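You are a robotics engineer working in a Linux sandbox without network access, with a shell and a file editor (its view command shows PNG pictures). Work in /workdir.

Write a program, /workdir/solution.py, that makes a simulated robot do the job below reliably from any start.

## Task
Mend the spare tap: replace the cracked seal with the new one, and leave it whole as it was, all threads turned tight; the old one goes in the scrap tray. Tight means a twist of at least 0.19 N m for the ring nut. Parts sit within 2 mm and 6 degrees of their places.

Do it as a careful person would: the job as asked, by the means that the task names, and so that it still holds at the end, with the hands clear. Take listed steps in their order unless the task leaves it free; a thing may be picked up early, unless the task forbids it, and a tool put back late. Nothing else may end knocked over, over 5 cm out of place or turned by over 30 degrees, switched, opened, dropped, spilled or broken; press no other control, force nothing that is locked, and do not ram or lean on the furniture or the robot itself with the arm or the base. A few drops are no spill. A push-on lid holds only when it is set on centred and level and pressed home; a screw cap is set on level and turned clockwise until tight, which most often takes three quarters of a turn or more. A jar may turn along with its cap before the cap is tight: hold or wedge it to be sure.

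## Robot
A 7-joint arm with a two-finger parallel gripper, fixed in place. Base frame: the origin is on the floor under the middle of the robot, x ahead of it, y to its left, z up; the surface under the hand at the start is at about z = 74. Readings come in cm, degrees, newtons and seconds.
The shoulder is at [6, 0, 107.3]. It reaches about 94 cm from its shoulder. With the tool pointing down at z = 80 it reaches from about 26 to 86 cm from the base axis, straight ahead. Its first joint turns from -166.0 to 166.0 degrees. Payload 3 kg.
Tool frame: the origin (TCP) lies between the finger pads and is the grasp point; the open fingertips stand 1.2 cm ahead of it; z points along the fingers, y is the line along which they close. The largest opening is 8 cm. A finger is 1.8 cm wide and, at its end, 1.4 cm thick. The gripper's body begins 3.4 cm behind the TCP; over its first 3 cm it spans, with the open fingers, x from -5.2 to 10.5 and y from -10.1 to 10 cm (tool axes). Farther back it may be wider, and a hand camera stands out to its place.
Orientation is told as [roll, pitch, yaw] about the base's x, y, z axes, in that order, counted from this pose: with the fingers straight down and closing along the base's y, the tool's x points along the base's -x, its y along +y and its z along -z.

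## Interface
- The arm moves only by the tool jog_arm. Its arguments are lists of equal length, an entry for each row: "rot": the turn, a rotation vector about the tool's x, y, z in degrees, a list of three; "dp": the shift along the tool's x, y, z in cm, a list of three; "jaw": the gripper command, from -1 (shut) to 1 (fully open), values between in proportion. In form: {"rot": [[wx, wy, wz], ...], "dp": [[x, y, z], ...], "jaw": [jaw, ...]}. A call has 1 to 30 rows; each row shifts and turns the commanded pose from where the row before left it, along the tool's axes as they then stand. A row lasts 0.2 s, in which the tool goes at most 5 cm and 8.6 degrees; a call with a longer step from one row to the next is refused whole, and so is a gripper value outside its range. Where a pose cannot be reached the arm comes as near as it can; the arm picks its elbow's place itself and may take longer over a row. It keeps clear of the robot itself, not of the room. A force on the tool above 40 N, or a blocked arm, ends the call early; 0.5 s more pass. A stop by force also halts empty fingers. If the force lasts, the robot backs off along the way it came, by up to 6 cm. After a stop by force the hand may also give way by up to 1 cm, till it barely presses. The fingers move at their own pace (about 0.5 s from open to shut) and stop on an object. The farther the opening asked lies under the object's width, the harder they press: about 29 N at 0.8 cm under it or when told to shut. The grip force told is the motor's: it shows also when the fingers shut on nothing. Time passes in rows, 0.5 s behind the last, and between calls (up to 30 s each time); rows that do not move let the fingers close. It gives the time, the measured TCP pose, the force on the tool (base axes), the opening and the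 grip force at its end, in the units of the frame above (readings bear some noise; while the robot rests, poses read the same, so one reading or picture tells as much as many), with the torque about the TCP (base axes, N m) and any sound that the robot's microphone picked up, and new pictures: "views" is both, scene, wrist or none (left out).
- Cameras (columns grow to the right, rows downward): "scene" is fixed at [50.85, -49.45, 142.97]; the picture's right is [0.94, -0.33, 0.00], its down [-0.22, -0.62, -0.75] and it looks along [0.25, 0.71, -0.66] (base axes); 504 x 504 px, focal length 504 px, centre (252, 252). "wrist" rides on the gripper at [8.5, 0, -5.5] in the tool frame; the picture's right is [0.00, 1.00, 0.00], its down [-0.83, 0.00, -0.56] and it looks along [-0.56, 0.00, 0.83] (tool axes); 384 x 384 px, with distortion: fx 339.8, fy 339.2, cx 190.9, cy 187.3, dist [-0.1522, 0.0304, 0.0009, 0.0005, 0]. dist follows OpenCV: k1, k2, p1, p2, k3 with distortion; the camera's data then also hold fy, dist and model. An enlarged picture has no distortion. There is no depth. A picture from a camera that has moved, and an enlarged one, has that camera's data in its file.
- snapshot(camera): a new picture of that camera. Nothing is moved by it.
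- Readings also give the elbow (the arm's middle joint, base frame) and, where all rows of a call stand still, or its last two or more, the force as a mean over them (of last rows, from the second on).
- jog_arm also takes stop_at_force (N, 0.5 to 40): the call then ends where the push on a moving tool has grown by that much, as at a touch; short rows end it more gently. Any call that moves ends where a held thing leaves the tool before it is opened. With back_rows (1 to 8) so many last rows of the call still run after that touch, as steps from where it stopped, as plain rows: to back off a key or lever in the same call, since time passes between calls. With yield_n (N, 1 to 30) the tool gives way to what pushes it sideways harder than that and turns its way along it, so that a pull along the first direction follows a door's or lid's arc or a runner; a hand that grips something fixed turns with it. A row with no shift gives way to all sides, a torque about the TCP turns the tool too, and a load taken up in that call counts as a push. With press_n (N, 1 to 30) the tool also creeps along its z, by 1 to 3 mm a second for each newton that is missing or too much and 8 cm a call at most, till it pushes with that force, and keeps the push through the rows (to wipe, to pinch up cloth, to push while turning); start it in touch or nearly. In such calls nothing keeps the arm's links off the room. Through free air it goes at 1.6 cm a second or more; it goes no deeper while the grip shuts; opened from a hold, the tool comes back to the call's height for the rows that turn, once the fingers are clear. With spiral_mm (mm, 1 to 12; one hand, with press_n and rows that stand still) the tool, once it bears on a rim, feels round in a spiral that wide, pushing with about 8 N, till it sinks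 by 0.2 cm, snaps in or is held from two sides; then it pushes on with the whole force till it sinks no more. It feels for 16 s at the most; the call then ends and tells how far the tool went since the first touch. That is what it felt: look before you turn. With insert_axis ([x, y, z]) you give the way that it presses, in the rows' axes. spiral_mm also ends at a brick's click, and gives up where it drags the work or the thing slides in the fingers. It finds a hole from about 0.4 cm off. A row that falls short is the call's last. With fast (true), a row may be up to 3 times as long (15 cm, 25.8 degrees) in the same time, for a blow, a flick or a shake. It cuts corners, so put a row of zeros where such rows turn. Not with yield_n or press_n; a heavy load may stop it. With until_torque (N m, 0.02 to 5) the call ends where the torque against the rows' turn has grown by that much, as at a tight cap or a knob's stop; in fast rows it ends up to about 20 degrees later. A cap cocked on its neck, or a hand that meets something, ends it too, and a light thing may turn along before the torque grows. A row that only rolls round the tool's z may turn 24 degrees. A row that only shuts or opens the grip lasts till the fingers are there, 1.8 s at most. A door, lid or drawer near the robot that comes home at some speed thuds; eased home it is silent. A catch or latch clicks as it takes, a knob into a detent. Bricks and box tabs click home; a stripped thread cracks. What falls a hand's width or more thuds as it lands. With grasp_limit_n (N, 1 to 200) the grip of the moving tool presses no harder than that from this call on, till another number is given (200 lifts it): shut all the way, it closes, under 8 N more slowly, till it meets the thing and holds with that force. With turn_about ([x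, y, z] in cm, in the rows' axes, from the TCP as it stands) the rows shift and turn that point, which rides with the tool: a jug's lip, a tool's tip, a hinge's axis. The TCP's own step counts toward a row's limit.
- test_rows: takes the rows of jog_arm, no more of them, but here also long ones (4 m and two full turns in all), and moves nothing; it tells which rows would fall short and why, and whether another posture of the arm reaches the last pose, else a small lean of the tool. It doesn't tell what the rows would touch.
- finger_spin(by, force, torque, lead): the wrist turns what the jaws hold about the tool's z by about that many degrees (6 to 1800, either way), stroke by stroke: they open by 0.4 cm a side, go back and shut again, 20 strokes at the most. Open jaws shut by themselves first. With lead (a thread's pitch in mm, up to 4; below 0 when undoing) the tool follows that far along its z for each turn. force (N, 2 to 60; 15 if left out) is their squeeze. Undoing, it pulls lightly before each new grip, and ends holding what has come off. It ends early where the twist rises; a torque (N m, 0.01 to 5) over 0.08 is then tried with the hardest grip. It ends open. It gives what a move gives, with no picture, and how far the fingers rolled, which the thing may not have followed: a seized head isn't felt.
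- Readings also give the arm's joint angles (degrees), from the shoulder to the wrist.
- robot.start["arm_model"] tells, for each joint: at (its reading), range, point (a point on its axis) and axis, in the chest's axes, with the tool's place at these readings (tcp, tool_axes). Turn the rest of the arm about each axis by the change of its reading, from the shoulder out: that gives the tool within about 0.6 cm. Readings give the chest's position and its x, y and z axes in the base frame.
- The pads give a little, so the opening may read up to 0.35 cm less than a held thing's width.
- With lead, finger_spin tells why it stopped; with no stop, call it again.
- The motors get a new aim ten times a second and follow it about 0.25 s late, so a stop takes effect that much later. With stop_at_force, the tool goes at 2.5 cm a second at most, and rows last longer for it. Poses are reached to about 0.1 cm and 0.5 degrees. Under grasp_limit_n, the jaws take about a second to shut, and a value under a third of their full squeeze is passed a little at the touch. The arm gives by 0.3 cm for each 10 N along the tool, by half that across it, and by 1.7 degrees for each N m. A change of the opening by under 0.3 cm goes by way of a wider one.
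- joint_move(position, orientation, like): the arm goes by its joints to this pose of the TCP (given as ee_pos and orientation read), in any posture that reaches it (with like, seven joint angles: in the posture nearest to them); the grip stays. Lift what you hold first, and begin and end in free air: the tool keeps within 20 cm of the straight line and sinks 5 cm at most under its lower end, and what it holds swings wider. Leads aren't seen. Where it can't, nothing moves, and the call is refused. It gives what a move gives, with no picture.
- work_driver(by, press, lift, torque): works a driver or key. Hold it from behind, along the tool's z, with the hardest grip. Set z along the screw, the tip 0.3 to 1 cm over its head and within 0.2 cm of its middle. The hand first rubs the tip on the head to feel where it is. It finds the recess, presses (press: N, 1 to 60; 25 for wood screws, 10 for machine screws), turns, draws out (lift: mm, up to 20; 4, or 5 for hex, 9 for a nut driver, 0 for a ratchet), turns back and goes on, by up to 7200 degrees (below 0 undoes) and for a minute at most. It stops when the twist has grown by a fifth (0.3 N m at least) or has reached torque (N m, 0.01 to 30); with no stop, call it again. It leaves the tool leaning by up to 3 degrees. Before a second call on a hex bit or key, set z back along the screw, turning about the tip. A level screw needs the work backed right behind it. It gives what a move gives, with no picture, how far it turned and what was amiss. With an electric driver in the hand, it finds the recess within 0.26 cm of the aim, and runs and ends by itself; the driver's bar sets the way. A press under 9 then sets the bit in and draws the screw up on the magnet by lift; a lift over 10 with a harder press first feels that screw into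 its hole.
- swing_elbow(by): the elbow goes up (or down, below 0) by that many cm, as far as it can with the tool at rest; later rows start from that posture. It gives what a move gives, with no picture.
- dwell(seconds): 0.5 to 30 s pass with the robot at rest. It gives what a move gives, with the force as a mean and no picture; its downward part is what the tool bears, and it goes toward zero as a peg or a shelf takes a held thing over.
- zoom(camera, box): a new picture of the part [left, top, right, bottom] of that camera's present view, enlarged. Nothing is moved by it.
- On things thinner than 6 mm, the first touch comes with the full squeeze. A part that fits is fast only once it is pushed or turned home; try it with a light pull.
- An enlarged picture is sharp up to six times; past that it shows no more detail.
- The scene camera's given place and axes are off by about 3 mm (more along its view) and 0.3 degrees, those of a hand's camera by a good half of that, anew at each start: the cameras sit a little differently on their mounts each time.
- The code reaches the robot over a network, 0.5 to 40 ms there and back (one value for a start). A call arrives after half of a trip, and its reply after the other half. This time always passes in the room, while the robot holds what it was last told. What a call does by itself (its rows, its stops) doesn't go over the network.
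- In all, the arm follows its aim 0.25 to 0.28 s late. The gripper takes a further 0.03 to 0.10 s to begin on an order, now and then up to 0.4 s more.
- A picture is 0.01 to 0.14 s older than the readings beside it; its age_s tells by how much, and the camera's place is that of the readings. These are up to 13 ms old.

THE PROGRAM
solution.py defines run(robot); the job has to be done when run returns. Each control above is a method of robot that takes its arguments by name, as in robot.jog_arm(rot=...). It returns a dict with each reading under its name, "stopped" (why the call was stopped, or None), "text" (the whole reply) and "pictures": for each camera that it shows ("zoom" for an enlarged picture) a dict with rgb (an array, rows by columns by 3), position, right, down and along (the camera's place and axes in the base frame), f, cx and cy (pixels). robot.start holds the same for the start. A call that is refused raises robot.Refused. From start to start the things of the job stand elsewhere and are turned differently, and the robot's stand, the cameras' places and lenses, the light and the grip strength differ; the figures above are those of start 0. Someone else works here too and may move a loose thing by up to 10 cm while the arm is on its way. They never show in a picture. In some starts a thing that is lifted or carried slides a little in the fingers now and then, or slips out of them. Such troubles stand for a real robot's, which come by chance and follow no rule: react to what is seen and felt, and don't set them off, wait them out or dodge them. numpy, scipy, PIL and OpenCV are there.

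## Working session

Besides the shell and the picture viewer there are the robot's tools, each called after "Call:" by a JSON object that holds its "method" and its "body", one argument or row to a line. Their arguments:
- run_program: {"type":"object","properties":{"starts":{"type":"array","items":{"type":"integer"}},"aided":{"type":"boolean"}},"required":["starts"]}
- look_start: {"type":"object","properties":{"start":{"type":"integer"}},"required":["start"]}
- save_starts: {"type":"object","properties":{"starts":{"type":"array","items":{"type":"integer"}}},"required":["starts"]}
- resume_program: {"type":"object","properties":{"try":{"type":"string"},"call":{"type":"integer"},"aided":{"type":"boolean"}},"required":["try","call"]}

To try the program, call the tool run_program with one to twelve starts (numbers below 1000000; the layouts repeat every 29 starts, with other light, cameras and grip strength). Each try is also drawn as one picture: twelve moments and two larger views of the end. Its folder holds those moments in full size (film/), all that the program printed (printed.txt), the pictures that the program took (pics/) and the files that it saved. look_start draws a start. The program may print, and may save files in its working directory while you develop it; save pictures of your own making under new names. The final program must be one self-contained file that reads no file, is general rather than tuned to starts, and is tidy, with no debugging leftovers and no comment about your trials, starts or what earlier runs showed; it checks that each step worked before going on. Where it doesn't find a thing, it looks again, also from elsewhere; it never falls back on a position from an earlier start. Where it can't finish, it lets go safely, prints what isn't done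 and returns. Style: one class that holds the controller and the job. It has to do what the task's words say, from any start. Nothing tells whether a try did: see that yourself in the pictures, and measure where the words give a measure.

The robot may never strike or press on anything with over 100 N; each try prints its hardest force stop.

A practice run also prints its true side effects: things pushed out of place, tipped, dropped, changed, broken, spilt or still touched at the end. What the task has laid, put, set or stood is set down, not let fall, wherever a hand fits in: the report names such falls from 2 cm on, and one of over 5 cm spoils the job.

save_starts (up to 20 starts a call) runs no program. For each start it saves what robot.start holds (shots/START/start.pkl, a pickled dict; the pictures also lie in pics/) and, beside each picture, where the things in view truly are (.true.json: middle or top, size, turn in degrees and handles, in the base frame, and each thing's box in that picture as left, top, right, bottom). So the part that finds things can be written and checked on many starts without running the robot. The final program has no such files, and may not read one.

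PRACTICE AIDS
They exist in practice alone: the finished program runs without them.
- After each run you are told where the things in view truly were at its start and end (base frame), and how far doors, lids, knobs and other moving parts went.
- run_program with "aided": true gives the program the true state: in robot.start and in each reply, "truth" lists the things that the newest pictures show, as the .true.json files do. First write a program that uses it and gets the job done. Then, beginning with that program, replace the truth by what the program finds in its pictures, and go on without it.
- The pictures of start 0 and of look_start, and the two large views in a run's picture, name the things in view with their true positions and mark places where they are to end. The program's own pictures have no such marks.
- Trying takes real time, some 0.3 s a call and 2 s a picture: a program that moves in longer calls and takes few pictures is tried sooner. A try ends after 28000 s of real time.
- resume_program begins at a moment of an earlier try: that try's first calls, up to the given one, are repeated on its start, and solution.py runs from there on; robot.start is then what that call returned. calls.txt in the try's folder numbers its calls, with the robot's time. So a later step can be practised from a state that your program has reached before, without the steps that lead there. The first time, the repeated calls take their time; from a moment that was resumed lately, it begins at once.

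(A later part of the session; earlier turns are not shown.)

```bash
cd /workdir && sed -n 420,800p src/e_class.py
```

```text
        self.poses = {'tray': tray, 'body': (at_height(lever[0], self.table), lever[1])}
        views.append(self.photo())
        self.calibrate()
        views.append(self.photo())
        self.poses.update({name: self.seat(name) for name in ('old seal', 'spout', 'nut', 'cover', 'lever')})
        self.track_plate(views[-1])
        self.survey = views

    def calibrate(self):
        """Finds the hand camera's mount and the height of the table from many views of the lever's dots."""
        origin, axes = self.poses['body']
        bearing, self.mount, sightings = self.bearing(origin), np.zeros(6), []
        dots = origin + np.array([(0, -DOT_GAP / 2, DOTS_TOP), (0, DOT_GAP / 2, DOTS_TOP)]) @ axes.T
        for swing, outward, sideways, place in CALIBRATION_VIEWS:
            R = turn('z', bearing) @ turn('xy', (sideways, -outward)) @ hand(swing)
            p = dots.mean(axis=0) - R @ place
            if self.posture(p, R)[0] > 1:
                continue
            self.move(p, R, rest=4)
            view = self.close_up(dots.mean(axis=0), 2.2)
            seen = find_dots(view, dots.mean(axis=0), 2)
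            if seen is not None:
                sightings.append((view, project(view, seen)))
        if len(sightings) < 5:
            raise RuntimeError("the lever's dots were seen too seldom")

        def misfit(x):
            errors = [x[6:] / (0.2, 0.2, 0.5, 0.2, 0.2, 0.2), [(np.linalg.norm(x[:3] - x[3:6]) - DOT_GAP) / 0.01]]
            for view, pixels in sightings:
                off = project(self.remounted(view, x[6:]), x[:6].reshape(2, 3)) - pixels
                errors.append(off.ravel() * np.linalg.norm(x[:3] - view['origin']) / view['focal'][0] / 0.015)
            return np.concatenate(errors)

        fit = least_squares(misfit, np.r_[dots.ravel(), self.mount], loss='soft_l1', f_scale=2)
        if np.percentile(abs(fit.fun), 80) > 3:
            raise RuntimeError('the views of the lever do not agree')
        red, blue, self.mount = np.split(fit.x, [3, 6])
        self.table = (red[2] + blue[2]) / 2 - DOTS_TOP
        axes = turn('z', azimuth_of(blue - red) - 90)
        self.poses['body'] = at_height((red + blue) / 2 - LEVER_TOP * np.radians(LEVER_SAG) * axes[:, 0], self.table), axes
        self.calibration = fit

    def plan_room(self):
        """Finds the new seal, maps the room and keeps the places of the seals' moves free."""
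        tap, tray = self.poses['body'][0], self.poses['tray'][0]
        views = self.survey[:3]
        for centre, swing in ((tray, 20), (tap, -30), (2 * tray - tap, 20), (None, 0)):
            pose = next(filter(None, map(self.spot_new_seal, views)), None)
            if pose:
                break
            if centre is None:
                raise RuntimeError('the new seal is not to be seen')
            self.look_from(centre, 48, swing)
            views = [self.photo()]
            self.survey += views
        self.poses['new seal'] = pose
        self.map_room(self.survey)
        self.kept_free = [self.shaft_grip(), self.tray_grip(), self.table_grip('new seal')]

    def spot_new_seal(self, view):
        """The rough pose of the blue ring on the table, in a wide view; or None."""
        table = table_mask(view)
        for pose in search_outline([view], RING[::3], (self.poses['body'][0], LEVEL), LEVEL, (46, 46, 0, 0, 0, 0), (0.46,) * 6, 6):
            pose = search_outline([view], RING, pose, LEVEL, (0.5, 0.5, 0, 0, 0, 0), (0.1,) * 6)[0]
            lying = sample(table, project(view, pose[0] + circle(5, 0)[:, 0])).mean() > 0.3
            if lying and right_colour('new seal', view, face_of('new seal', pose)) > 0.35:
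                return pose

    def track_plate(self, view):
        """Follows the tap if it has been pushed or turned. Returns whether its plate was seen."""
        old = self.poses['body']
        for reach, step, least in ((0.6, 0.15, 0.4), (12, 0.4, 0.55)):
            pose = search_outline([view], PLATE, old, LEVEL, (reach, reach, 0, 0, 0, 4 + 2 * reach), (step, step, 0, 0, 0, 2))[0]
            pose, share = fit_outline([view], unhidden(PLATE, view, pose, pose[0]), pose, LEVEL, (0.3, 0.3, 0, 0, 0, 2))
            if share > least:
                self.shift_tap((pose[0] if np.linalg.norm(pose[0] - old[0]) > 0.5 else old[0], pose[1]))
                return True
        return False

    def shift_tap(self, pose):
        origin, axes = self.poses['body']
        spin = turn('z', azimuth_of(pose[1][:, 0]) - azimuth_of(axes[:, 0]))
        for name in [name for name in self.poses if self.on_tap(name)]:
            self.poses[name] = pose[0] + self.poses[name][0] - origin, spin @ self.poses[name][1]

    def inspect_tap(self, azimuth=None):
        """Hovers over the tap, measures where it stands and returns a close picture of it."""
        for attempt in range(3):
            origin = self.poses['body'][0]
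            R = hand(self.bearing(origin) + 45 - 50 * attempt if azimuth is None or attempt else azimuth)
            self.travel(origin + 23 * UP, R)
            if not self.track_plate(self.photo()):
                self.look_from(origin, 42, 30 * attempt)
                self.track_plate(self.photo())
            elif np.linalg.norm(self.poses['body'][0] - origin) < 2:
                body = self.poses['body']
                view = self.close_up(body[0] + (DOTS_TOP if self.on_tap('lever') else 12.5) * UP, 4.5)
                if not self.on_tap('lever'):
                    pose = search_outline([view], CORE, body, LEVEL, (0.6, 0.6, 0, 0, 0, 0), (0.05,) * 6)[0]
                    pose, share = fit_outline([view], STEM, pose, LEVEL, (0.2, 0.2, 0, 0, 0, 0))
                    if share > 0.6:
                        self.shift_tap(pose)
                return view
        raise RuntimeError('the tap is not to be seen')

    @staticmethod
    def lever_from_dots(view, origin, reach):
        """The pose of the lever, if its dots are seen, standing within reach of origin at its height."""
        dots = find_dots(view, origin + LEVER_TOP * UP, reach)
        if dots is not None:
            return at_height(dots.mean(axis=0), origin[2]), turn('z', azimuth_of(dots[1] - dots[0]) - 90)

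    def recognise(self, name, view, pose, reach=1.5):
        """The pose of an upright part within reach of pose, at its height; or None."""
        if name == 'lever':
            found = self.lever_from_dots(view, pose[0], reach + 1)
            found = found and search_outline([view], LEVER, found, LEVEL, (0, 0, 0, 0, 0, 8), (0.03, 0, 0, 0, 0, 0.4))[0]
            return found and fit_outline([view], LEVER, found, LEVEL, (0.1, 0.1, 0, 0, 0, 1))[0]
        edges = PARTS[name]['edges']
        found = search_outline([view], edges, pose, LEVEL, (reach, reach, 0, 0, 0, 0), (0.1,) * 6)[0]
        found, share = fit_outline([view], edges, found, LEVEL, (0.1, 0.1, 0, 0, 0, 0))
        if share > 0.65 and right_colour(name, view, face_of(name, found)) > 0.55:
            return found

    def recognise_on_tap(self, name, view):
        """The pose of a part if it is the topmost on the tap, in or over its seat; or None."""
        tap, (origin, axes) = self.poses['body'][0], self.seat(name)
        if name == 'lever':
            found = self.recognise(name, view, (origin, axes), 0.5)
            return found and (found[0] - LEVER_TOP * np.radians(LEVER_SAG) * found[1][:, 0], found[1] @ turn('y', LEVER_SAG))
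        edges = unhidden(PARTS[name]['edges'], view, (origin, axes), tap)
        rise = 0.9 if name in ('nut', 'cover') else 0.2
        found = search_outline([view], edges, (origin + 2 / 3 * rise * UP, axes), LEVEL, (0, 0, rise, 0, 0, 0), (0.1,) * 6)[0]
        found, share = fit_outline([view], edges, found, LEVEL, (0.05, 0.05, 0.1, 0, 0, 0))
        face = placed(unhidden(circle(*PARTS[name]['face']), view, found, tap)[:, 0], found)
        if share > (0.3 if 'seal' in name else 0.52) and right_colour(name, view, face) > 0.75:
            return found

    def new_things(self, view):
        """Places in a wide view where the table was bare and is so no more, with no known thing in the way."""
        covered, skin = np.uint8(~table_mask(view)), hand_points(self.width)[:16]
        known = [box for name, pose in self.poses.items() if name not in self.lost for box in corners_of(name, pose, 0.8)]
        for corners in known + [placed(skin[side * skin[:, 1] > 0], (self.p, self.R)) for side in (-1, 1)]:
            cv2.fillConvexPoly(covered, cv2.convexHull(project(view, corners).astype(np.int32)), 0)
        fresh = (to_map(view, covered, self.table + 1) > 0.5) & (distance_from(~self.bare) > 1)
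        count, labels = cv2.connectedComponents(cv2.morphologyEx(np.uint8(fresh), cv2.MORPH_OPEN, np.ones((3, 3))))
        blobs = [GRID[np.argwhere(labels == label)] for label in range(1, count)]
        return [at_height(cv2.minAreaRect(np.float32(blob))[0], self.table) for blob in blobs if 6 < len(blob) * CELL ** 2 < 200]

    def examine(self, name, spot, reach):
        """Whether a lost part is seen lying, in any attitude, within reach of a spot."""
        views = []
        for swing in (0, 80):
            self.look_from(spot, 28, swing)
            views.append(self.close_up(spot + UP, size_of(name) / 2 + reach))
        pose = best_match(name, views, [(spot, turn('xy', rest)) for rest in RESTS.get(name, [(0, 0)])], (reach, 0), 0.35)
        if pose:
            self.poses[name] = pose
            self.lost.discard(name)
        return bool(pose)

    def hunt(self, name):
        """Looks for a part that is not where it was: round that place, on the tap's plate and in the tray, then farther off."""
        self.lose(name)
        last, tap, tray = (at_height(self.poses[thing][0], self.table) for thing in (name, 'body', 'tray'))
        tried = []
        for aside in (None, 0, 120, 240, 60, 180, 300):
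            centre = last if aside is None else last + 28 * heading(self.bearing(last) + 90 + aside)
            if self.strange[cells(centre)] > 0 or not 35 < np.linalg.norm(centre[:2]) < 92:
                continue
            self.look_from(centre, 48, 20)
            for spot in sorted(self.new_things(self.photo()), key=lambda spot: np.linalg.norm(spot - last))[:3]:
                if np.linalg.norm(spot[:2]) < 92 and all(np.linalg.norm(spot - other) > 3 for other in tried):
                    tried.append(spot)
                    if self.examine(name, spot, 4):
                        return
            if aside is None and (self.examine(name, tray + 0.4 * UP, 5) or self.examine(name, tap + PLATE_TOP * UP, 7)):
                return
        raise RuntimeError(f'the {name} is not to be seen')

    def aim_pipe(self, view, reach):
        """Measures which way the spout points, within reach degrees of what was thought."""
        pose = search_outline([view], PIPE, self.poses['spout'], LEVEL, (0, 0, 0, 0, 0, reach), (0.1, 0, 0, 0, 0, 1))[0]
        self.poses['spout'] = fit_outline([view], PIPE, pose, LEVEL, (0, 0, 0, 0, 0, 1))[0]

    def confirm(self, name):
        """Whether a loose part is seen near where it should be; its pose is then brought up to date."""
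        view = self.close_up(self.poses[name][0] + BOXES[name][0][3] * UP, 5)
        found = self.recognise(name, view, self.poses[name])
        if found:
            self.poses[name] = found
            if name == 'spout':
                self.aim_pipe(view, 25)
        return bool(found)

    def seen_on_tap(self, name):
        """Whether a part is the topmost on the tap; its pose is then brought up to date."""
        origin, axes = self.poses['body']
        first = azimuth_of(axes[:, 0]) + 180 if name == 'lever' else self.bearing(origin) + 45
        views = []
        for azimuth in (first, self.bearing(origin) - 20, self.bearing(origin) + 110):
            view = self.inspect_tap(azimuth)
            if 'seal' in name:
                view = self.close_up(self.seat(name)[0] + UP, 4.5)
            found = self.recognise_on_tap(name, view)
            if found:
                self.poses[name] = found
                if name == 'spout':
                    self.dressed = True
                    self.aim_pipe(self.photo(), 180)
                return True
            views.append(self.photo())
        return self.caught_on_tap(name, views[1:])

    def caught_on_tap(self, name, views):
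        """Whether a part hangs on the tap at any height, maybe askew."""
        low, (origin, axes) = PARTS[name]['seat'], self.poses['body']
        half = (PARTS[name]['entry'] + 0.6 - low) / 2
        found = best_match(name, views, [(origin + (low + half) * UP, axes)], (0 if size_of(name) > 6 else 0.9, half), 0.35)
        if found and np.linalg.norm((found[0] - origin)[:2]) < 1.5:
            self.poses[name] = found
            self.dressed &= name != 'spout'
            return True
        return False

    def locate(self, name):
        """Makes sure where a part is that was last known on the tap, or is lost."""
        if name not in self.lost and not self.on_tap(name):
            return
        near = np.linalg.norm((self.poses[name][0] - self.poses['body'][0])[:2]) < 8
        if not (near and self.seen_on_tap(name)):
            self.hunt(name)
        self.lost.discard(name)

    # ---- handling

    def grasp(self, name, p, R, without):
        """Comes straight down on a part and shuts the fingers on it."""
        self.open(8 if self.on_tap(name) and 'seal' in name else self.opening(name))
        gap = 1.5 if self.clearance(p, R, self.width, without) > 1.5 else 18
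        self.move(p + min(self.p[2] - p[2], gap + BOXES[name][0][3]) * UP, R)
        self.settle(at_height(p, self.p[2]), R, 0.15)
        if self.feel(p, R, 8) and self.p[2] > p[2] + 0.2:
            raise RuntimeError(f'the hand met something on its way down to the {name}')
        self.settle(p, R, 0.06)
        self.squeeze(PARTS[name]['squeeze'])
        self.take_hold(name)

    def check_width(self, name, width):
        self.grip = self.width
        if abs(self.width - width) > 0.35:
            raise RuntimeError(f'the fingers shut to {self.width:.1f} cm instead of on the {name}')

    def take_hold(self, name):
        self.check_width(name, PARTS[name]['width'])
        origin, axes = self.poses[name]
        if name not in ('lever', 'spout'):
            axes = turn('z', azimuth_of(self.R[:, 1]) - 90)
        self.held, self.in_hand = name, (self.R.T @ (origin - self.p) * (1, 0, 1), self.R.T @ axes)

    def measure_hold(self):
        """Sees how the held part sits in the fingers."""
        name, pose = self.held, self.held_pose()
        edges = PARTS[name].get('held', PARTS[name]['edges'])
        view = self.photo() if name in ('lever', 'spout') else self.close_up(pose[0] + UP, 3.6)
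        frame = turn('z', azimuth_of(self.R[:, 1]) - 90)
        spread, least = (0.1, 0.05, 0.3, 0.5, 2, name == 'lever'), 0.35
        if name != 'lever':
            found = search_outline([view], edges, pose, frame, (0.8, 0, 1.0, 0, 15, 0), (0.1, 0.1, 0.1, 0, 3, 0))[0]
        elif abs(search_outline([view], DOTS, pose, frame, (0, 0.08, 1, 0, 0, 0), (0.04,) * 6)[0][0][2] - pose[0][2]) < 0.18:
            found, spread, least = pose, (0.005, 0.05, 0.005, 0.3, 0.1, 1), 0.15
        else:
            origin, axes = search_outline([view], DOTS, pose, frame, (1, 0.08, 1, 0, 0, 0), (0.04,) * 6)[0]
            top, axes = search_outline([view], shifted(LEVER, -LEVER_TOP * UP), (origin + LEVER_TOP * axes[:, 2], axes), frame,
                                       (0, 0, 0, 0, 20, 6), (0.03, 0, 0, 0, 0.5, 0.5))[0]
            found = top - LEVER_TOP * axes[:, 2], axes
        found, share = fit_outline([view], edges, found, frame, spread)
        if share < least:
            raise RuntimeError(f'the {name} is not seen as it should sit in the fingers')
        self.in_hand = self.R.T @ (found[0] - self.p), self.R.T @ found[1]

    def pick_up(self, name, dress=True):
        """Takes a loose part from wherever it lies now, after setting it right if need be."""
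        hunted = False
        for _ in range(12):
            if name in self.lost:
                self.hunt(name)
                hunted = True
            elif lean_of(self.poses[name][1]) > 30:
                self.stand_up(name)
            elif name == 'spout' and dress and not self.dressed:
                self.dress_spout()
            elif self.reach_for(name, hunted):
                return
        raise RuntimeError(f'the {name} could not be picked up')

    def reach_for(self, name, hunted):
        """Looks at an upright part from over its grip and takes it. Returns whether it was there;
        one just found by a hunt may lie too askew to be known from that one view."""
        p, R = self.table_grip(name)
        self.open(self.opening(name))
        self.travel(p + (8 if self.clearance(p + 8 * UP, R) > 1.5 else 18) * UP, R)
        before = self.poses[name][0]
        if (name != 'spout' or self.dressed) and not self.confirm(name) and not hunted:
            self.lose(name)
            return False
        if name in ('lever', 'spout') or np.linalg.norm(self.poses[name][0] - before) > 1:
            p, near = self.table_grip(name)
            if angle_between(near, R) > 25:
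                return False
            R = near
        else:
            p = p + self.poses[name][0] - before
        self.grasp(name, p, R, (name,))
        return True

    def held_height(self):
        return self.held_pose()[0][2] - self.table

    def slide_to(self, height, force, step):
        """Moves the held part up or down the tap, giving way sideways. Returns whether nothing stopped it."""
        for _ in range(5):
            if not self.feel(self.p + (height - self.held_height()) * UP, self.R, force, step):
                return True
            if not self.give_way():
                break
        return False

    def lift_off(self):
        """Draws the held part straight up until it is clear of the stem."""
        if self.held_height() < STEM_TOP + 0.5 and not self.slide_to(STEM_TOP + 1, 9, 0.5):
            raise RuntimeError(f'the {self.held} sticks on the tap')

    def release(self, opening):
        """Opens the fingers and draws the hand up."""
        name, self.poses[self.held] = self.held, self.held_pose()
        self.open(opening)
        self.move(self.p + 8 * UP, self.R, 2.2, rest=1)
        return name

    def park(self):
        """Sets the held part down on a free place of the table."""
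        for _ in range(3):
            spot, axes = self.parking_place()
            p, R = self.tool_for((spot, axes))
            self.travel(p + 6 * UP, R)
            doubt = 2 if self.held == 'spout' and not self.dressed else 0.8
            if doubt < 1:
                self.measure_hold()
            p, R = self.tool_for((spot, axes))
            if not self.feel(p + doubt * UP, R, 5) and self.feel(p - doubt * UP, R, 4, 0.15):
                break
            self.strange = fill_hull(self.strange, spot + circle(6, 0)[:, 0], 11)
        else:
            raise RuntimeError(f'no free place was found for the {self.held}')
        name = self.release(self.opening(self.held))
        self.poses[name] = at_height(self.poses[name][0], self.table), turn('z', azimuth_of(axes[:, 0]))
        if doubt > 1 or not self.confirm(name):
            self.hunt(name)

    def lower_onto_tap(self, axes, depth):
        """Threads the held part over the shaft until its underside is depth over the table, or
        rests on something that near to it. Where it catches, it is tried a little to the side."""
        part = PARTS[self.held]

        def tool_at(height, aside=(0, 0)):
            return self.tool_for((self.poses['body'][0] + axes @ (*aside, height), axes))

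        self.travel(*tool_at(STEM_TOP + 2))
        self.measure_hold()
        self.settle(*tool_at(STEM_TOP + 0.8), 0.1)
        if part['entry'] < STEM_TOP and self.feel(*tool_at(part['entry'] + 0.6), 6, 0.4):
            raise RuntimeError(f'the {self.held} met the top of the tap')
        for aside in NUDGES:
            self.settle(*tool_at(part['entry'] + 0.4, aside))
            if self.slide_to(max(depth, part['entry'] - 2), 6, 0.2) and depth < part['entry'] - 2:
                self.give_way()
                self.slide_to(depth, 7, 0.4)
            if self.held_height() < depth + 0.3:
                return
            self.slide_to(part['entry'] + 0.6, 9, 0.5)
```

```bash
cd /workdir && sed -n 800,1170p src/e_class.py; cat src/dev.py; cat tmp/drop.py; cat ed.py lg.sh sv.py
```

```text
            self.slide_to(part['entry'] + 0.6, 9, 0.5)
            self.measure_hold()
        self.dressed &= self.held != 'spout'
        raise RuntimeError(f'the {self.held} does not go down on the tap')

    def press_home(self, force, doubt=0.25):
        """Sets the held part, which is just over its seat, firmly down on it."""
        seat = PARTS[self.held]['seat']
        for _ in range(3):
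            if self.slide_to(seat - 0.6 - doubt, force, 0.12):
                raise RuntimeError(f'no seat is felt under the {self.held}')
            if self.held_height() < seat + doubt:
                return
        raise RuntimeError(f'the {self.held} stands proud of its seat')

    # ---- setting fallen parts right

    def grasp_fallen(self, name, way):
        """Takes a fallen part with the hand leaned back. Returns the level axis that it is to be
        turned about and how far the hand leans."""
        origin, axes = self.poses[name]
        if abs(axes[2, 2]) < 0.7:
            bearings = [azimuth_of(-axes[:, 2])]
        else:
            bearings = [azimuth_of(axes[:, 0])] if name == 'lever' else self.bearing(origin) + np.arange(-120, 121, 30)
        point, opening, choices = placed(way['point'][0], (origin, axes)), way['width'] + 1.9, []
        for bearing in bearings:
            axis = heading(bearing + (90 if abs(axes[2, 2]) > 0.7 else 90))
            for square in [bearing] if way['axis'] == 'y' else [bearing - 90, bearing + 90]:
                for share in (1, 0.6, 0):
                    R = turn_about(axis, -share * way['leans'][0]) @ hand(square)
                    p = point - R @ way['point'][1]
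                    p -= R[:, 2] * max(0, self.table + 0.2 + hand_depth(R, opening) - p[2])
                    choices.append((2.5 * (1 - share), p, R, axis, share * way['leans'][0]))
        p, R, axis, lean = self.roomiest(choices, opening, (name,))
        self.open(opening)
        self.travel(p - 6 * R[:, 2], R)
        if self.feel(p, R, 6) and np.linalg.norm(self.p - p) > 0.3:
            raise RuntimeError(f'the hand met something on its way down to the {name}')
        self.lose(name)
        self.squeeze(25)
        self.check_width(name, way['width'])
        self.held = name
        self.in_hand = self.R.T @ (origin - point) + self.R.T @ (point - self.p) * (1, 0, 1), self.R.T @ axes
        return axis, lean

    def stand_up(self, name):
        """Turns a fallen part upright: as far as it can by the hand's own lean, and the rest
        by tipping it over its edge on the table while it pivots between the pads."""
        needed = lean_of(self.poses[name][1])
        way = RIGHTING['lever on its side' if name == 'lever' and needed < 135 else name]
        axis, back = self.grasp_fallen(name, way)
        ahead = min(way['leans'][1], max(needed - back - way['free'], 48 * (way['free'] > 45)))
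        pivot, turned = placed(way['point'][0], self.in_hand), turn_about(axis, back + ahead)
        poses = rolling(name, (np.zeros(3), turned @ self.held_pose()[1]), axis, needed - back - ahead - way['free'])
        path = []
        for pose, lean in zip(poses, np.linspace(ahead, min(ahead, way['free'] + 15), len(poses))):
            R = turn_about(axis, back + lean) @ self.R
            p = placed(way['point'][0], pose) - R @ pivot
            path.append((at_height(p, max(p[2] - 0.15, hand_depth(R, self.width) + 0.2)), R))
        plan = np.concatenate([placed(footprint(name), pose) for pose in (poses[0], poses[-1])])
        spins = [turn('z', swing) for swing in range(-180, 180, 30)]
        option, spot = self.roomy_place([(angle_between(spin, LEVEL) / 120, plan @ spin.T, [(spin @ p, spin @ R) for p, R in (path[0], path[-1])])
                                         for spin in spins])
        (p, R), *rest = [(spot + spins[option] @ p, spins[option] @ R) for p, R in path]
        self.travel(p + 3 * UP, R)
        self.feel(p, R, 3, 0.2)
        self.squeeze(3)
        for p, R in rest:
            self.move(p, R, 1.0, spin=4)
        self.poses[name] = at_height(spot, self.table), LEVEL
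        self.open(way['width'] + 1.9)
        self.move(self.p - 4 * self.R[:, 2], self.R, 1.0)

    def square_glide_ring(self):
        """Shuts the fingers round the top of the standing spout from several sides, which centres the
        glide ring on it. Returns whether the ring, which is the wider of the two, is there."""
        origin, axes = self.poses['spout']
        azimuth = self.bearing(origin) + 45 + wrap(2 * (azimuth_of(axes[:, 0]) - self.bearing(origin) - 45)) / 2
        p, widths = origin + 5.1 * UP, []
        self.open()
        self.travel(p + 6 * UP, hand(azimuth + 45))
        if self.feel(p, self.R, 5) and self.p[2] > p[2] + 0.3:
            raise RuntimeError('the hand met something on its way down to the spout')
        for swing in (45, -45, 0, 45, -45):
            self.move(p, hand(azimuth + swing))
            self.squeeze(15)
            widths.append(self.width)
            self.open()
        self.poses['spout'] = at_height(self.p, origin[2]), axes
        self.move(p + 8 * UP, self.R, 2.2)
        return np.median(widths) > PARTS['glide ring']['width'] - 0.1

    def dress_spout(self):
        """Sees to it that the glide ring lies squarely on the spout, which stands on the table."""
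        origin, axes = self.poses['spout']
        gap = min(self.clearance(origin + 5 * UP, hand(swing), without=('spout',)) for swing in range(0, 360, 45))
        if gap < 1 or lean_of(axes) > 3 or origin[2] > self.table + 0.3:
            self.pick_up('spout', dress=False)
            self.park()
        elif self.square_glide_ring():
            self.dressed = True
        else:
            self.poses.setdefault('glide ring', self.poses['spout'])
            self.lost.add('glide ring')
            self.pick_up('glide ring')
            p, R = self.tool_for((self.poses['spout'][0] + 5 * UP, turn('z', self.bearing(origin) + 45)))
            self.travel(p + 3 * UP, R)
            self.measure_hold()
            p, R = self.tool_for((self.poses['spout'][0] + 5 * UP, turn('z', self.bearing(origin) + 45)))
            self.move(p + UP, R)
            if not self.feel(p - 0.6 * UP, R, 3, 0.15):
                raise RuntimeError('the spout is not felt under the glide ring')
            del self.poses[self.release(7)]

    # ---- the nut

    def twist(self, angle, lead, step=24, **options):
        """Lets the fingers move, then rolls the tool, clockwise from above if angle is positive."""
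        count = max(1, int(np.ceil(abs(angle) / step)))
        parts = np.r_[0, np.full(count, angle / count)]
        return self.jog(np.outer(parts, UP), np.outer(parts * lead / 360, UP), **options)

    def roll_of_hand(self):
        """The hand's turn from the arm's bearing, counted through the wrist's own range."""
        return wrap(azimuth_of(self.R[:, 1]) - 90 - self.bearing(self.p) - sum(STROKE) / 2) + sum(STROKE) / 2

    def reach_back(self, roll):
        """Opens the fingers and rolls them round the nut to a new turn."""
        self.jaw = 0.5
        self.twist(self.roll_of_hand() - roll, 0)
        nut = self.poses['nut'][0]
        self.move(at_height(nut, max(nut[2], self.seat('nut')[0][2]) + PARTS['nut']['grasp'][2]), hand(self.bearing(nut) + roll))

    def turn_nut(self, angle, force, lead=PITCH, **options):
        """Grips and turns the nut and keeps count of its height. Returns whether it went all the way."""
        before, self.jaw = self.roll_of_hand(), -1.0
        done = self.twist(angle, lead, grasp_limit_n=force, **options)
        self.check_width('nut', PARTS['nut']['width'])
        origin, axes = self.poses['nut']
        self.poses['nut'] = origin + (self.roll_of_hand() - before) / 360 * PITCH * UP, axes
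        return done

    def nut_is_free(self):
        """Gives the nut a light pull."""
        p, R = self.p, self.R
        self.squeeze(25)
        self.rest()
        before = self.reply['mean force'][2]
        self.move(p + 0.3 * UP, R, 0.2, rest=3)
        if abs(self.reply['mean force'][2] - before) < 3:
            self.poses['nut'] = self.poses['nut'][0] + self.p - p, self.poses['nut'][1]
            return True
        self.move(p, R)
        return False

    def unscrew_nut(self):
        self.held = None
        for stroke in range(16):
            self.reach_back(STROKE[0])
            if not self.turn_nut(STROKE[0] - STROKE[1], 200 if stroke < 2 else 15):
                raise RuntimeError(f"the hand was stopped while undoing the nut ({self.reply['stopped']})")
            if self.poses['nut'][0][2] > self.seat('nut')[0][2] + 0.85 and self.nut_is_free():
                self.take_hold('nut')
                return
        raise RuntimeError('the nut does not come off its thread')

    def screw_on_nut(self):
        """Runs the nut down its thread and turns it tight."""
        for stroke in range(16):
            if not self.turn_nut(self.roll_of_hand() - STROKE[0], 15, until_torque=0.12) and self.tighten_nut():
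                return
            self.reach_back(STROKE[1])
        raise RuntimeError('the nut does not come tight')

    def tighten_nut(self):
        """Turns on with the hardest grip. Returns whether the nut bore well over the twist asked for."""
        self.reach_back(STROKE[1] - 60)
        self.squeeze(200)
        slack, borne = self.reply['torque'][2], 0
        for _ in range(14):
            self.turn_nut(6, 200, lead=0, step=3)
            twist = self.reply['torque'][2] - slack
            borne += twist > 1.25 * TIGHT
            if twist > 2.2 * TIGHT or borne >= 5:
                return True
        return False

    # ---- the steps of the job

    def fetch(self, name):
        """Takes a part in hand: off the tap, where it is the topmost, or from wherever else it is."""
        if not self.on_tap(name):
            return self.pick_up(name)
        origin, axes = self.poses[name]
        if 'seal' in name:
            if self.seated(name):
                self.poses[name] = self.seat(name)
            p, R = self.shaft_grip()
            p = p + self.poses[name][0] - self.seat(name)[0]
            self.open()
            self.travel(p + 16 * UP, R)
        elif name == 'spout':
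            p, R = self.table_grip(name)
            self.travel(p + 13 * UP, R)
        elif name == 'lever':
            p, R = placed(PARTS[name]['grasp'], (origin, axes)), hand(azimuth_of(axes[:, 0]) + 180)
            self.travel(at_height(p, self.p[2]), R)
        else:
            p, R = origin + PARTS[name]['grasp'], hand(azimuth_of(self.R[:, 1]) - 90)
        self.grasp(name, p, R, ('body',))
        if name == 'nut':
            self.unscrew_nut()
        self.lift_off()

    def take_off(self, name):
        """Takes the topmost part off the tap and lays it on the table."""
        self.locate(name)
        self.fetch(name)
        self.park()

    def scrap_old_seal(self):
        name = 'old seal'
        self.locate(name)
        if self.in_tray(name):
            return
        self.fetch(name)
        for _ in range(3):
            p, R = self.tray_grip()
            self.travel(p + 17 * UP, R)
            if self.follow_tray() < 1.5:
                break
        self.measure_hold()
        R = self.R
        p = self.poses['tray'][0] + 2.4 * UP - R @ (self.in_hand[0] + self.in_hand[1][:, 2] / 2)
        self.move(p + 5 * UP, R)
        if self.feel(p + 0.6 * UP, R, 5) or not self.feel(p - 1.8 * UP, R, 2.5, 0.15):
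            raise RuntimeError('the floor of the tray was not felt where it should be')
        self.release(6.3)
        self.poses[name] = at_height(self.poses[name][0], self.table + 0.4), LEVEL
        if not self.confirm(name):
            self.hunt(name)
        if not self.in_tray(name):
            raise RuntimeError('the old seal does not lie in the tray')

    def in_tray(self, name):
        origin, axes = self.poses['tray']
        return np.all(abs((self.poses[name][0] - origin) @ axes) < (4.5, 3.5, 1.5))

    def follow_tray(self):
        """Finds the tray from where the hand is, or else from higher up. Returns how far it has moved."""
        old = self.poses['tray']
        for distance in (0, 45, 55):
            if distance:
                self.rise(self.table + distance - 12)
            view = self.photo()
            for reach, spin in ((1.6, 12), (12, 45)):
                pose = search_outline([view], TRAY[::2], old, LEVEL, (reach, reach, 0, 0, 0, spin), (0.4, 0.4, 0, 0, 0, 4))[0]
                pose, share = fit_outline([view], TRAY, pose, LEVEL, (0.3, 0.3, 0, 0, 0, 2))
                r, g, b = sample(log_colour(view, 1), project(view, rectangle(10, 8, 1, 10)[:, 0] @ pose[1].T + pose[0])).T
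                if share > 0.35 and np.mean(r - g > 0.5) > 0.55:
                    self.poses['tray'] = pose
                    return np.linalg.norm(pose[0] - old[0])
        raise RuntimeError('the scrap tray is not to be seen')

    def fit_new_seal(self):
        """The seal can be picked off the table only with a steep hand and seated only with a level
        one, so the hand swings round it, lightly held, once the shaft keeps it upright."""
        name = 'new seal'
        self.locate(name)
        if self.on_tap(name) and not self.seated(name):
            self.take_off(name)
        if not self.on_tap(name):
            self.inspect_tap()
            self.pick_up(name)
            level = self.shaft_grip()[1]
            azimuth = azimuth_of(level[:, 2])
            self.lower_onto_tap(turn('z', azimuth + 180), 9.6)
            centre = self.held_pose()[0] + UP / 2
            pivot = self.R.T @ (centre - self.p)
            self.squeeze(4)
            for tilt in (55, 66, 78, 70):
                R = side_hand(azimuth, tilt)
                self.move(centre - R @ pivot, R, spin=4)
            self.squeeze(8)
            self.in_hand = pivot - R.T @ UP / 2, R.T @ turn('z', azimuth + 180)
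            self.give_way()
            self.slide_to(PARTS[name]['seat'] + 1, 6, 0.3)
            self.press_home(3, 0.9)
            self.release(8)
        self.check_seated(name)

    def put_on(self, name):
        """Takes a part from the table and sets it in its seat; one left on the tap by a failed attempt comes off first."""
        self.locate(name)
        if self.on_tap(name) and (name == 'nut' or not self.seated(name)):
            self.take_off(name)
        if not self.on_tap(name):
            self.pick_up(name)
            body = self.poses['body']
            if name in ('lever', 'spout'):
                axes = body[1]
            else:
                axes = turn('z', self.bearing(body[0]) + 135) if name == 'nut' else turn('z', azimuth_of(self.R[:, 1]) - 90)
            if name == 'nut':
                self.lower_onto_tap(axes, 12.3)
                self.poses[name], self.held = self.held_pose(), None
                self.screw_on_nut()
                self.take_hold(name)
            else:
                self.lower_onto_tap(axes, PARTS[name]['seat'] + 0.3)
                self.press_home(7)
            self.release(self.opening(name))
        self.check_seated(name)

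    def seated(self, name):
        (origin, axes), (place, square) = self.poses[name], self.seat(name)
        if name in ('lever', 'spout') and abs(wrap(azimuth_of(axes[:, 0]) - azimuth_of(square[:, 0]))) > 5:
            return False
        return abs(origin[2] - place[2]) < 0.45 and (name != 'spout' or self.dressed)

    def check_seated(self, name):
        if not self.seen_on_tap(name):
            raise RuntimeError(f'the {name} is not seen on the tap')
        if not self.seated(name):
            raise RuntimeError(f'the {name} does not sit as it should')

    def clear_hand(self):
        """Lays down whatever is held and lifts the open hand out of the work."""
        try:
            if self.held and self.held not in self.lost:
                if np.linalg.norm((self.held_pose()[0] - self.poses['body'][0])[:2]) < 2:
                    self.lift_off()
                self.park()
        except RuntimeError as trouble:
            print(f'While emptying the hand: {trouble}')
        if self.held:
            self.lose(self.held)
            self.poses[self.held], self.held = self.held_pose(), None
            self.feel(at_height(self.p, self.table + hand_depth(self.R, 8) + 0.2), self.R, 4, 0.3)
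        self.open(min(8.0, self.width + 2.5))
        self.line(at_height(self.p, max(self.p[2], self.table + 24)), self.R, 2.0)

    def steps(self):
        steps = [('find the tap', self.find_tap), ('look the table over', self.plan_room)]
        steps += [(f'take off the {name}', partial(self.take_off, name)) for name in ('lever', 'cover', 'nut', 'spout')]
        steps += [('put the old seal in the tray', self.scrap_old_seal), ('fit the new seal', self.fit_new_seal)]
        return steps + [(f'put back the {name}', partial(self.put_on, name)) for name in ('spout', 'nut', 'cover', 'lever')]

    def work(self):
        steps = self.steps()
        for index, (words, step) in enumerate(steps):
            for attempt in range(ATTEMPTS):
                try:
                    if attempt and index > 1:
                        self.inspect_tap()
                    step()
                    break
                except (RuntimeError, self.robot.Refused) as trouble:
                    print(f'Trying to {words}: {trouble}')
                    self.clear_hand()
            else:
                print('Not done: ' + '; '.join(words for words, _ in steps[index:]))
                return
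        self.clear_hand()
        print('The tap is whole again with its new seal, and the old seal lies in the tray.')


def run(robot):
    TapMender(robot).work()


# ================= dev instrumentation (never part of the final file)
import pickle as _pk, time as _tm
from PIL import Image as _Im
np.set_printoptions(precision=2, suppress=True, linewidth=200)
_S = dict(n=0, me=None, log=open('log.txt', 'w'), depth=0)
def L(*a):
    me = _S['me']
    print('%6.1f' % (me.reply['time_s'] if me else 0), ' ' * _S['depth'], *a, file=_S['log'], flush=True)
_fit = fit_outline
def fit_outline(views, edges, pose, frame, spread):
    out, share = _fit(views, edges, pose, frame, spread)
    if edges is DOT: return out, share
    v = views[0]; _S['k'] = _S.get('k', 0) + 1
    im = cv2.resize(v['rgb'], None, fx=1.5, fy=1.5, interpolation=cv2.INTER_CUBIC); px, n, sh = outline_pixels(v, edges, out)
    for u in px[sh]: cv2.circle(im, tuple(((u + .5) * 1.5 - .5).round().astype(int).tolist()), 1, (255, 255, 0), -1)
    _Im.fromarray(im).save('o%03d.jpg' % _S['k'], quality=88)
    L('fit o%03d v%s' % (_S['k'], v.get('id')), len(edges), out[0], 'az %.1f lean %.1f share %.2f' % (azimuth_of(out[1][:, 0]), lean_of(out[1]), share))
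    return out, share
NAMES = {'lever': 'tap lever', 'cover': 'cover ring', 'nut': 'ring nut', 'spout': 'glide ring', 'old seal': 'cracked seal', 'new seal': 'new seal', 'body': 'tap body', 'tray': 'scrap'}
class Counter:
    def __init__(s, r): s._r = r; s.n = 0; s.start = r.start; s.Refused = r.Refused
    def __getattr__(s, k):
        f = getattr(s._r, k)
        def g(**a):
            s.n += 1; return f(**a)
        return g
RESUME = None   # (state file) written at the start of each step
LAST = 99; VERBOSE = False
class Dev(TapMender):
    def __init__(s, robot):
        s.truth = {}; s.first = 0
        if RESUME:
            d = _pk.load(open(RESUME, 'rb')); new = robot.start; robot = Counter(robot); robot.start = d.pop('start'); robot.n = d.pop('ncall')
            super().__init__(robot); _S['me'] = s; s.__dict__.update(d); s.read(new if 'ee_pos' in new else s.reply)
        else:
            super().__init__(Counter(robot)); _S['me'] = s
    def steps(s):
        def w(i, f):
            done = []
            def g():
                if not done:
                    done.append(1)
                    d = {k: v for k, v in s.__dict__.items() if k not in ('robot', 'calibration')}; d.update(first=i, ncall=s.robot.n, start=s.robot.start)
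                    _pk.dump(d, open('st%02d_%d.pkl' % (i, s.robot.n), 'wb'))
                f()
            return g
        return [(t, w(i, f)) for i, (t, f) in enumerate(super().steps())][s.first:LAST + 1]
    def read(s, reply):
        new = reply is not getattr(s, 'reply', None)
        super().read(reply)
        t = reply.get('truth')
        if t is not None:
            for x in (t.get('things', t) if isinstance(t, dict) else t): s.truth[x['name']] = x
        if new and reply.get('stopped'): L('STOP', s.p, reply['contact_force'], reply['torque'], s.width, reply['stopped'][:70])
        if new and reply.get('sound'): L('SOUND', reply['sound'])
    def hand_view(s, reply, kind):
        t = reply.get('truth')
        if t is not None:
            for x in (t.get('things', t) if isinstance(t, dict) else t): s.truth[x['name']] = x
        v = super().hand_view(reply, kind); _S['n'] += 1; v['id'] = _S['n']
        _pk.dump(dict(v, tcp=s.p, R=s.R, poses=dict(s.poses), held=s.held, in_hand=s.in_hand, table=s.table, truth=dict(s.truth), mount=s.mount), open('v%03d.pkl' % _S['n'], 'wb'))
        return v
    def settle(s, p, R, within=0.05):
        n = s.robot.n; e = []
        mv = s.move
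        def m2(*a, **k):
            mv(*a, **k); e.append((s.p - p).round(2).tolist())
        s.move = m2; e0 = (s.p - p).round(2).tolist()
        try: super().settle(p, R, within)
        finally: del s.move
        if e and VERBOSE: L('settle', e0, e)
    def tr(s, name):
        x = s.truth.get(NAMES[name])
        return '' if not x else 'TRUE %s yaw %s tilt %s %s' % (x.get('centre', x.get('top')), x['yaw'], x.get('tilt'), x.get('foot_top_z', ''))
def _wrap(name, after):
    f = getattr(TapMender, name)
    def g(s, *a, **k):
        t0 = _tm.process_time(); _S['depth'] += 1
        try: r = f(s, *a, **k)
        except Exception as e:
            L('!!', name, repr(e)[:120]); raise
        finally: _S['depth'] -= 1
        m = after(s, r, *a, **k)
        if m is not None: L(name, m, '[%.1fs]' % (_tm.process_time() - t0) if _tm.process_time() - t0 > 1.5 and name not in ('take_off', 'put_on') else '')
        return r
    setattr(Dev, name, g)
_P = lambda p: '%s az %.1f' % (p[0], azimuth_of(p[1][:, 0]))
_H = lambda s: '%s pitch %.1f w %.2f' % (s.in_hand[0], np.degrees(np.arctan2(s.in_hand[1][0, 2], -s.in_hand[1][2, 2])), s.width)
_Q = lambda s: np.degrees(s.joints).round().astype(int).tolist()
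def _map(s, r):
    h = s.heights(); im = np.stack([np.clip(h * 12, 0, 255), s.bare * 90, (h > 0) * 120], -1).astype(np.uint8)
    for p, R in s.kept_free: im[cells(hand_points(8) @ R.T + p)] = 255
    _Im.fromarray(im[::-1, ::-1]).save('map%03d.png' % _S['n'])
    return [(p.round(1).tolist(), round(wrap(azimuth_of(R[:, 2]) - s.bearing(p)))) for p, R in s.kept_free]
for _n, _a in dict(
    calibrate=lambda s, r: 'mount %s table %.2f n %d rms %.2f offset %s body %s %s' % (s.mount, s.table, (len(s.calibration.fun) - 7) // 4, np.std(s.calibration.fun), s.offset, _P(s.poses['body']), s.tr('body')),
    plan_room=_map, parking_place=lambda s, r: (_map(s, r) and None, _P(r), 'clear %.1f' % s.clearance(*s.tool_for(r)))[1:],
    inspect_tap=lambda s, r, *a: _P(s.poses['body']) + ' ' + s.tr('body'),
    confirm=lambda s, r, n: '%s %s %s %s' % (n, r, _P(s.poses[n]), s.tr(n)),
    hunt=lambda s, r, n: '%s %s %s' % (n, _P(s.poses[n]), s.tr(n)),
    seen_on_tap=lambda s, r, n: '%s %s %s dz %.2f %s' % (n, r, _P(s.poses[n]), s.poses[n][0][2] - s.seat(n)[0][2], s.tr(n)),
    grasp=lambda s, r, n, p, R, w: '%s err %s F %s %s q %s clear %.1f' % (n, s.p - p, s.reply['contact_force'], _H(s), _Q(s), s.clearance(p, R, s.opening(n), w)),
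    measure_hold=lambda s, r, **k: '%s %s %s -> %s %s' % (s.held, k, _H(s), s.held_pose()[0], s.tr(s.held)),
    lower_onto_tap=lambda s, r, *a: '%s F %s q %s' % (s.held_pose()[0], s.reply['contact_force'], _Q(s)),
    press_home=lambda s, r, *a: '%s F %s' % (s.held_pose()[0], s.reply['contact_force']),
    give_way=lambda s, r: '%s %s F %s' % (r, s.p, s.reply.get('mean force')),
    turn_nut=lambda s, r, a, f, **k: '%.0f z %.2f tcp %s F %s T %s q3 %d' % (a, s.poses['nut'][0][2], s.p, s.reply['contact_force'], s.reply['torque'][2], _Q(s)[2]),
    nut_is_free=lambda s, r: r, follow_tray=lambda s, r: '%.1f %s %s' % (r, _P(s.poses['tray']), s.tr('tray')),
    swing_over=lambda s, r, *a: None if r else 'FAILED', release=lambda s, r, *a: '%s %s' % (r, s.poses[r][0]),
    take_off=lambda s, r, n: n + ' =====', put_on=lambda s, r, n: n + ' =====', scrap_old_seal=lambda s, r: '=====', fit_new_seal=lambda s, r: '=====', clear_hand=lambda s, r: '',
).items(): _wrap(_n, _a)
def run(robot):
    Dev(robot).work()
LAST = 5
_rng = None
def _scene(s):
    r = s.robot.snapshot(camera='scene'); s.read(dict(r, **{k: s.reply[k] for k in s.reply if k not in r}))
    return s.view(r['pictures']['scene'], on_hand=False)
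def _drop(s):
    global _rng
    _rng = _rng or np.random.default_rng(int(abs(s.robot.start['ee_pos'][1]) * 1000 + s.robot.start['pictures']['scene']['rgb'].sum()))
    name = s.held
    spot, axes = s.parking_place()
    p, R = s.tool_for((spot + 17 * UP, axes))
    s.travel(p, R)
    a = _rng.uniform(0, 45) * (1 if name == 'lever' else _rng.choice([-1, 1]))
    if name == 'spout': a *= 0.4
    R = R @ turn('y', a) @ turn('x', _rng.uniform(-10, 10))
    s.move(p, R)
    d = R.T @ heading(_rng.uniform(0, 360)) * _rng.uniform(0, 2.0)
    s.held = None; s.jaw = 1.0
    s.read(s.robot.jog_arm(rot=[[0, 0, 0]] * 5, dp=[d.tolist()] * 5, jaw=[-1, -1, 1, 1, 1]))
    s.read(s.robot.dwell(seconds=3))
    s.lost.add(name); s.poses[name] = spot, axes
    s.look_from(spot, 42, 20); k0 = s.photo()['id']
    _pk.dump(_scene(s), open('scene_%s.pkl' % name, 'wb'))
    for tn in {'spout': ['tap spout', 'glide ring']}.get(name, [NAMES[name]]):
        t = s.truth[tn]; c = np.array(t['centre']); ids = [k0]
        if np.linalg.norm(c - s.poses['body'][0]) < 60 and 73 < c[2] < 80:
            for sw in (0, 80):
                s.look_from(c, 27, sw); ids.append(s.photo()['id']); ids.append(s.close_up(c, {'tap lever': 7, 'tap spout': 11}.get(tn, 5))['id'])
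            t = s.truth[tn]
        L('DROP', tn, 'a %.0f' % a, 'moved %.0f' % np.linalg.norm((c - spot)[:2]), t['centre'], 'yaw', t['yaw'], 'tilt', t['tilt'], t['foot_top_z'], ids)
        s.strange = fill_hull(s.strange, c + circle(5, 0)[:, 0], 5)
Dev.park = _drop
class F:
    def __init__(s,f): s.f='/workdir/src/'+f; s.s=open(s.f).read()
    def rep(s,a,b,new):
        i=s.s.index(a);j=s.s.index(b,i) if b else len(s.s);s.s=s.s[:i]+new+s.s[j:];return s
    def sub(s,a,b):
        assert s.s.count(a)==1,(a,s.s.count(a));s.s=s.s.replace(a,b);return s
    def save(s): open(s.f,'w').write(s.s)
#!/bin/bash
# lg.sh run from to
awk -v a=$2 -v b=$3 '$1>=a && $1<=b' runs/$1/log.txt | grep -v -e turn_nut -e settle | cut -c1-${4:-190}
import sys,pickle,cv2,numpy as np
from mont import mont
from PIL import Image
# sv.py ncols size run:v12 run:o13 ...
n,S=int(sys.argv[1]),int(sys.argv[2]);ims=[];lab=[]
for a in sys.argv[3:]:
    r,ks=a.split(':')
    for k in ks.split(','):
        im=pickle.load(open(f'runs/{r}/v{int(k[1:]):03d}.pkl','rb'))['rgb'] if k[0]=='v' else np.array(Image.open(f'runs/{r}/o{int(k[1:]):03d}.jpg'))
        ims.append(cv2.resize(im,(S,S),interpolation=cv2.INTER_AREA));lab.append(r+':'+k)
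mont(ims,n,'tmp/a.png',lab)
```

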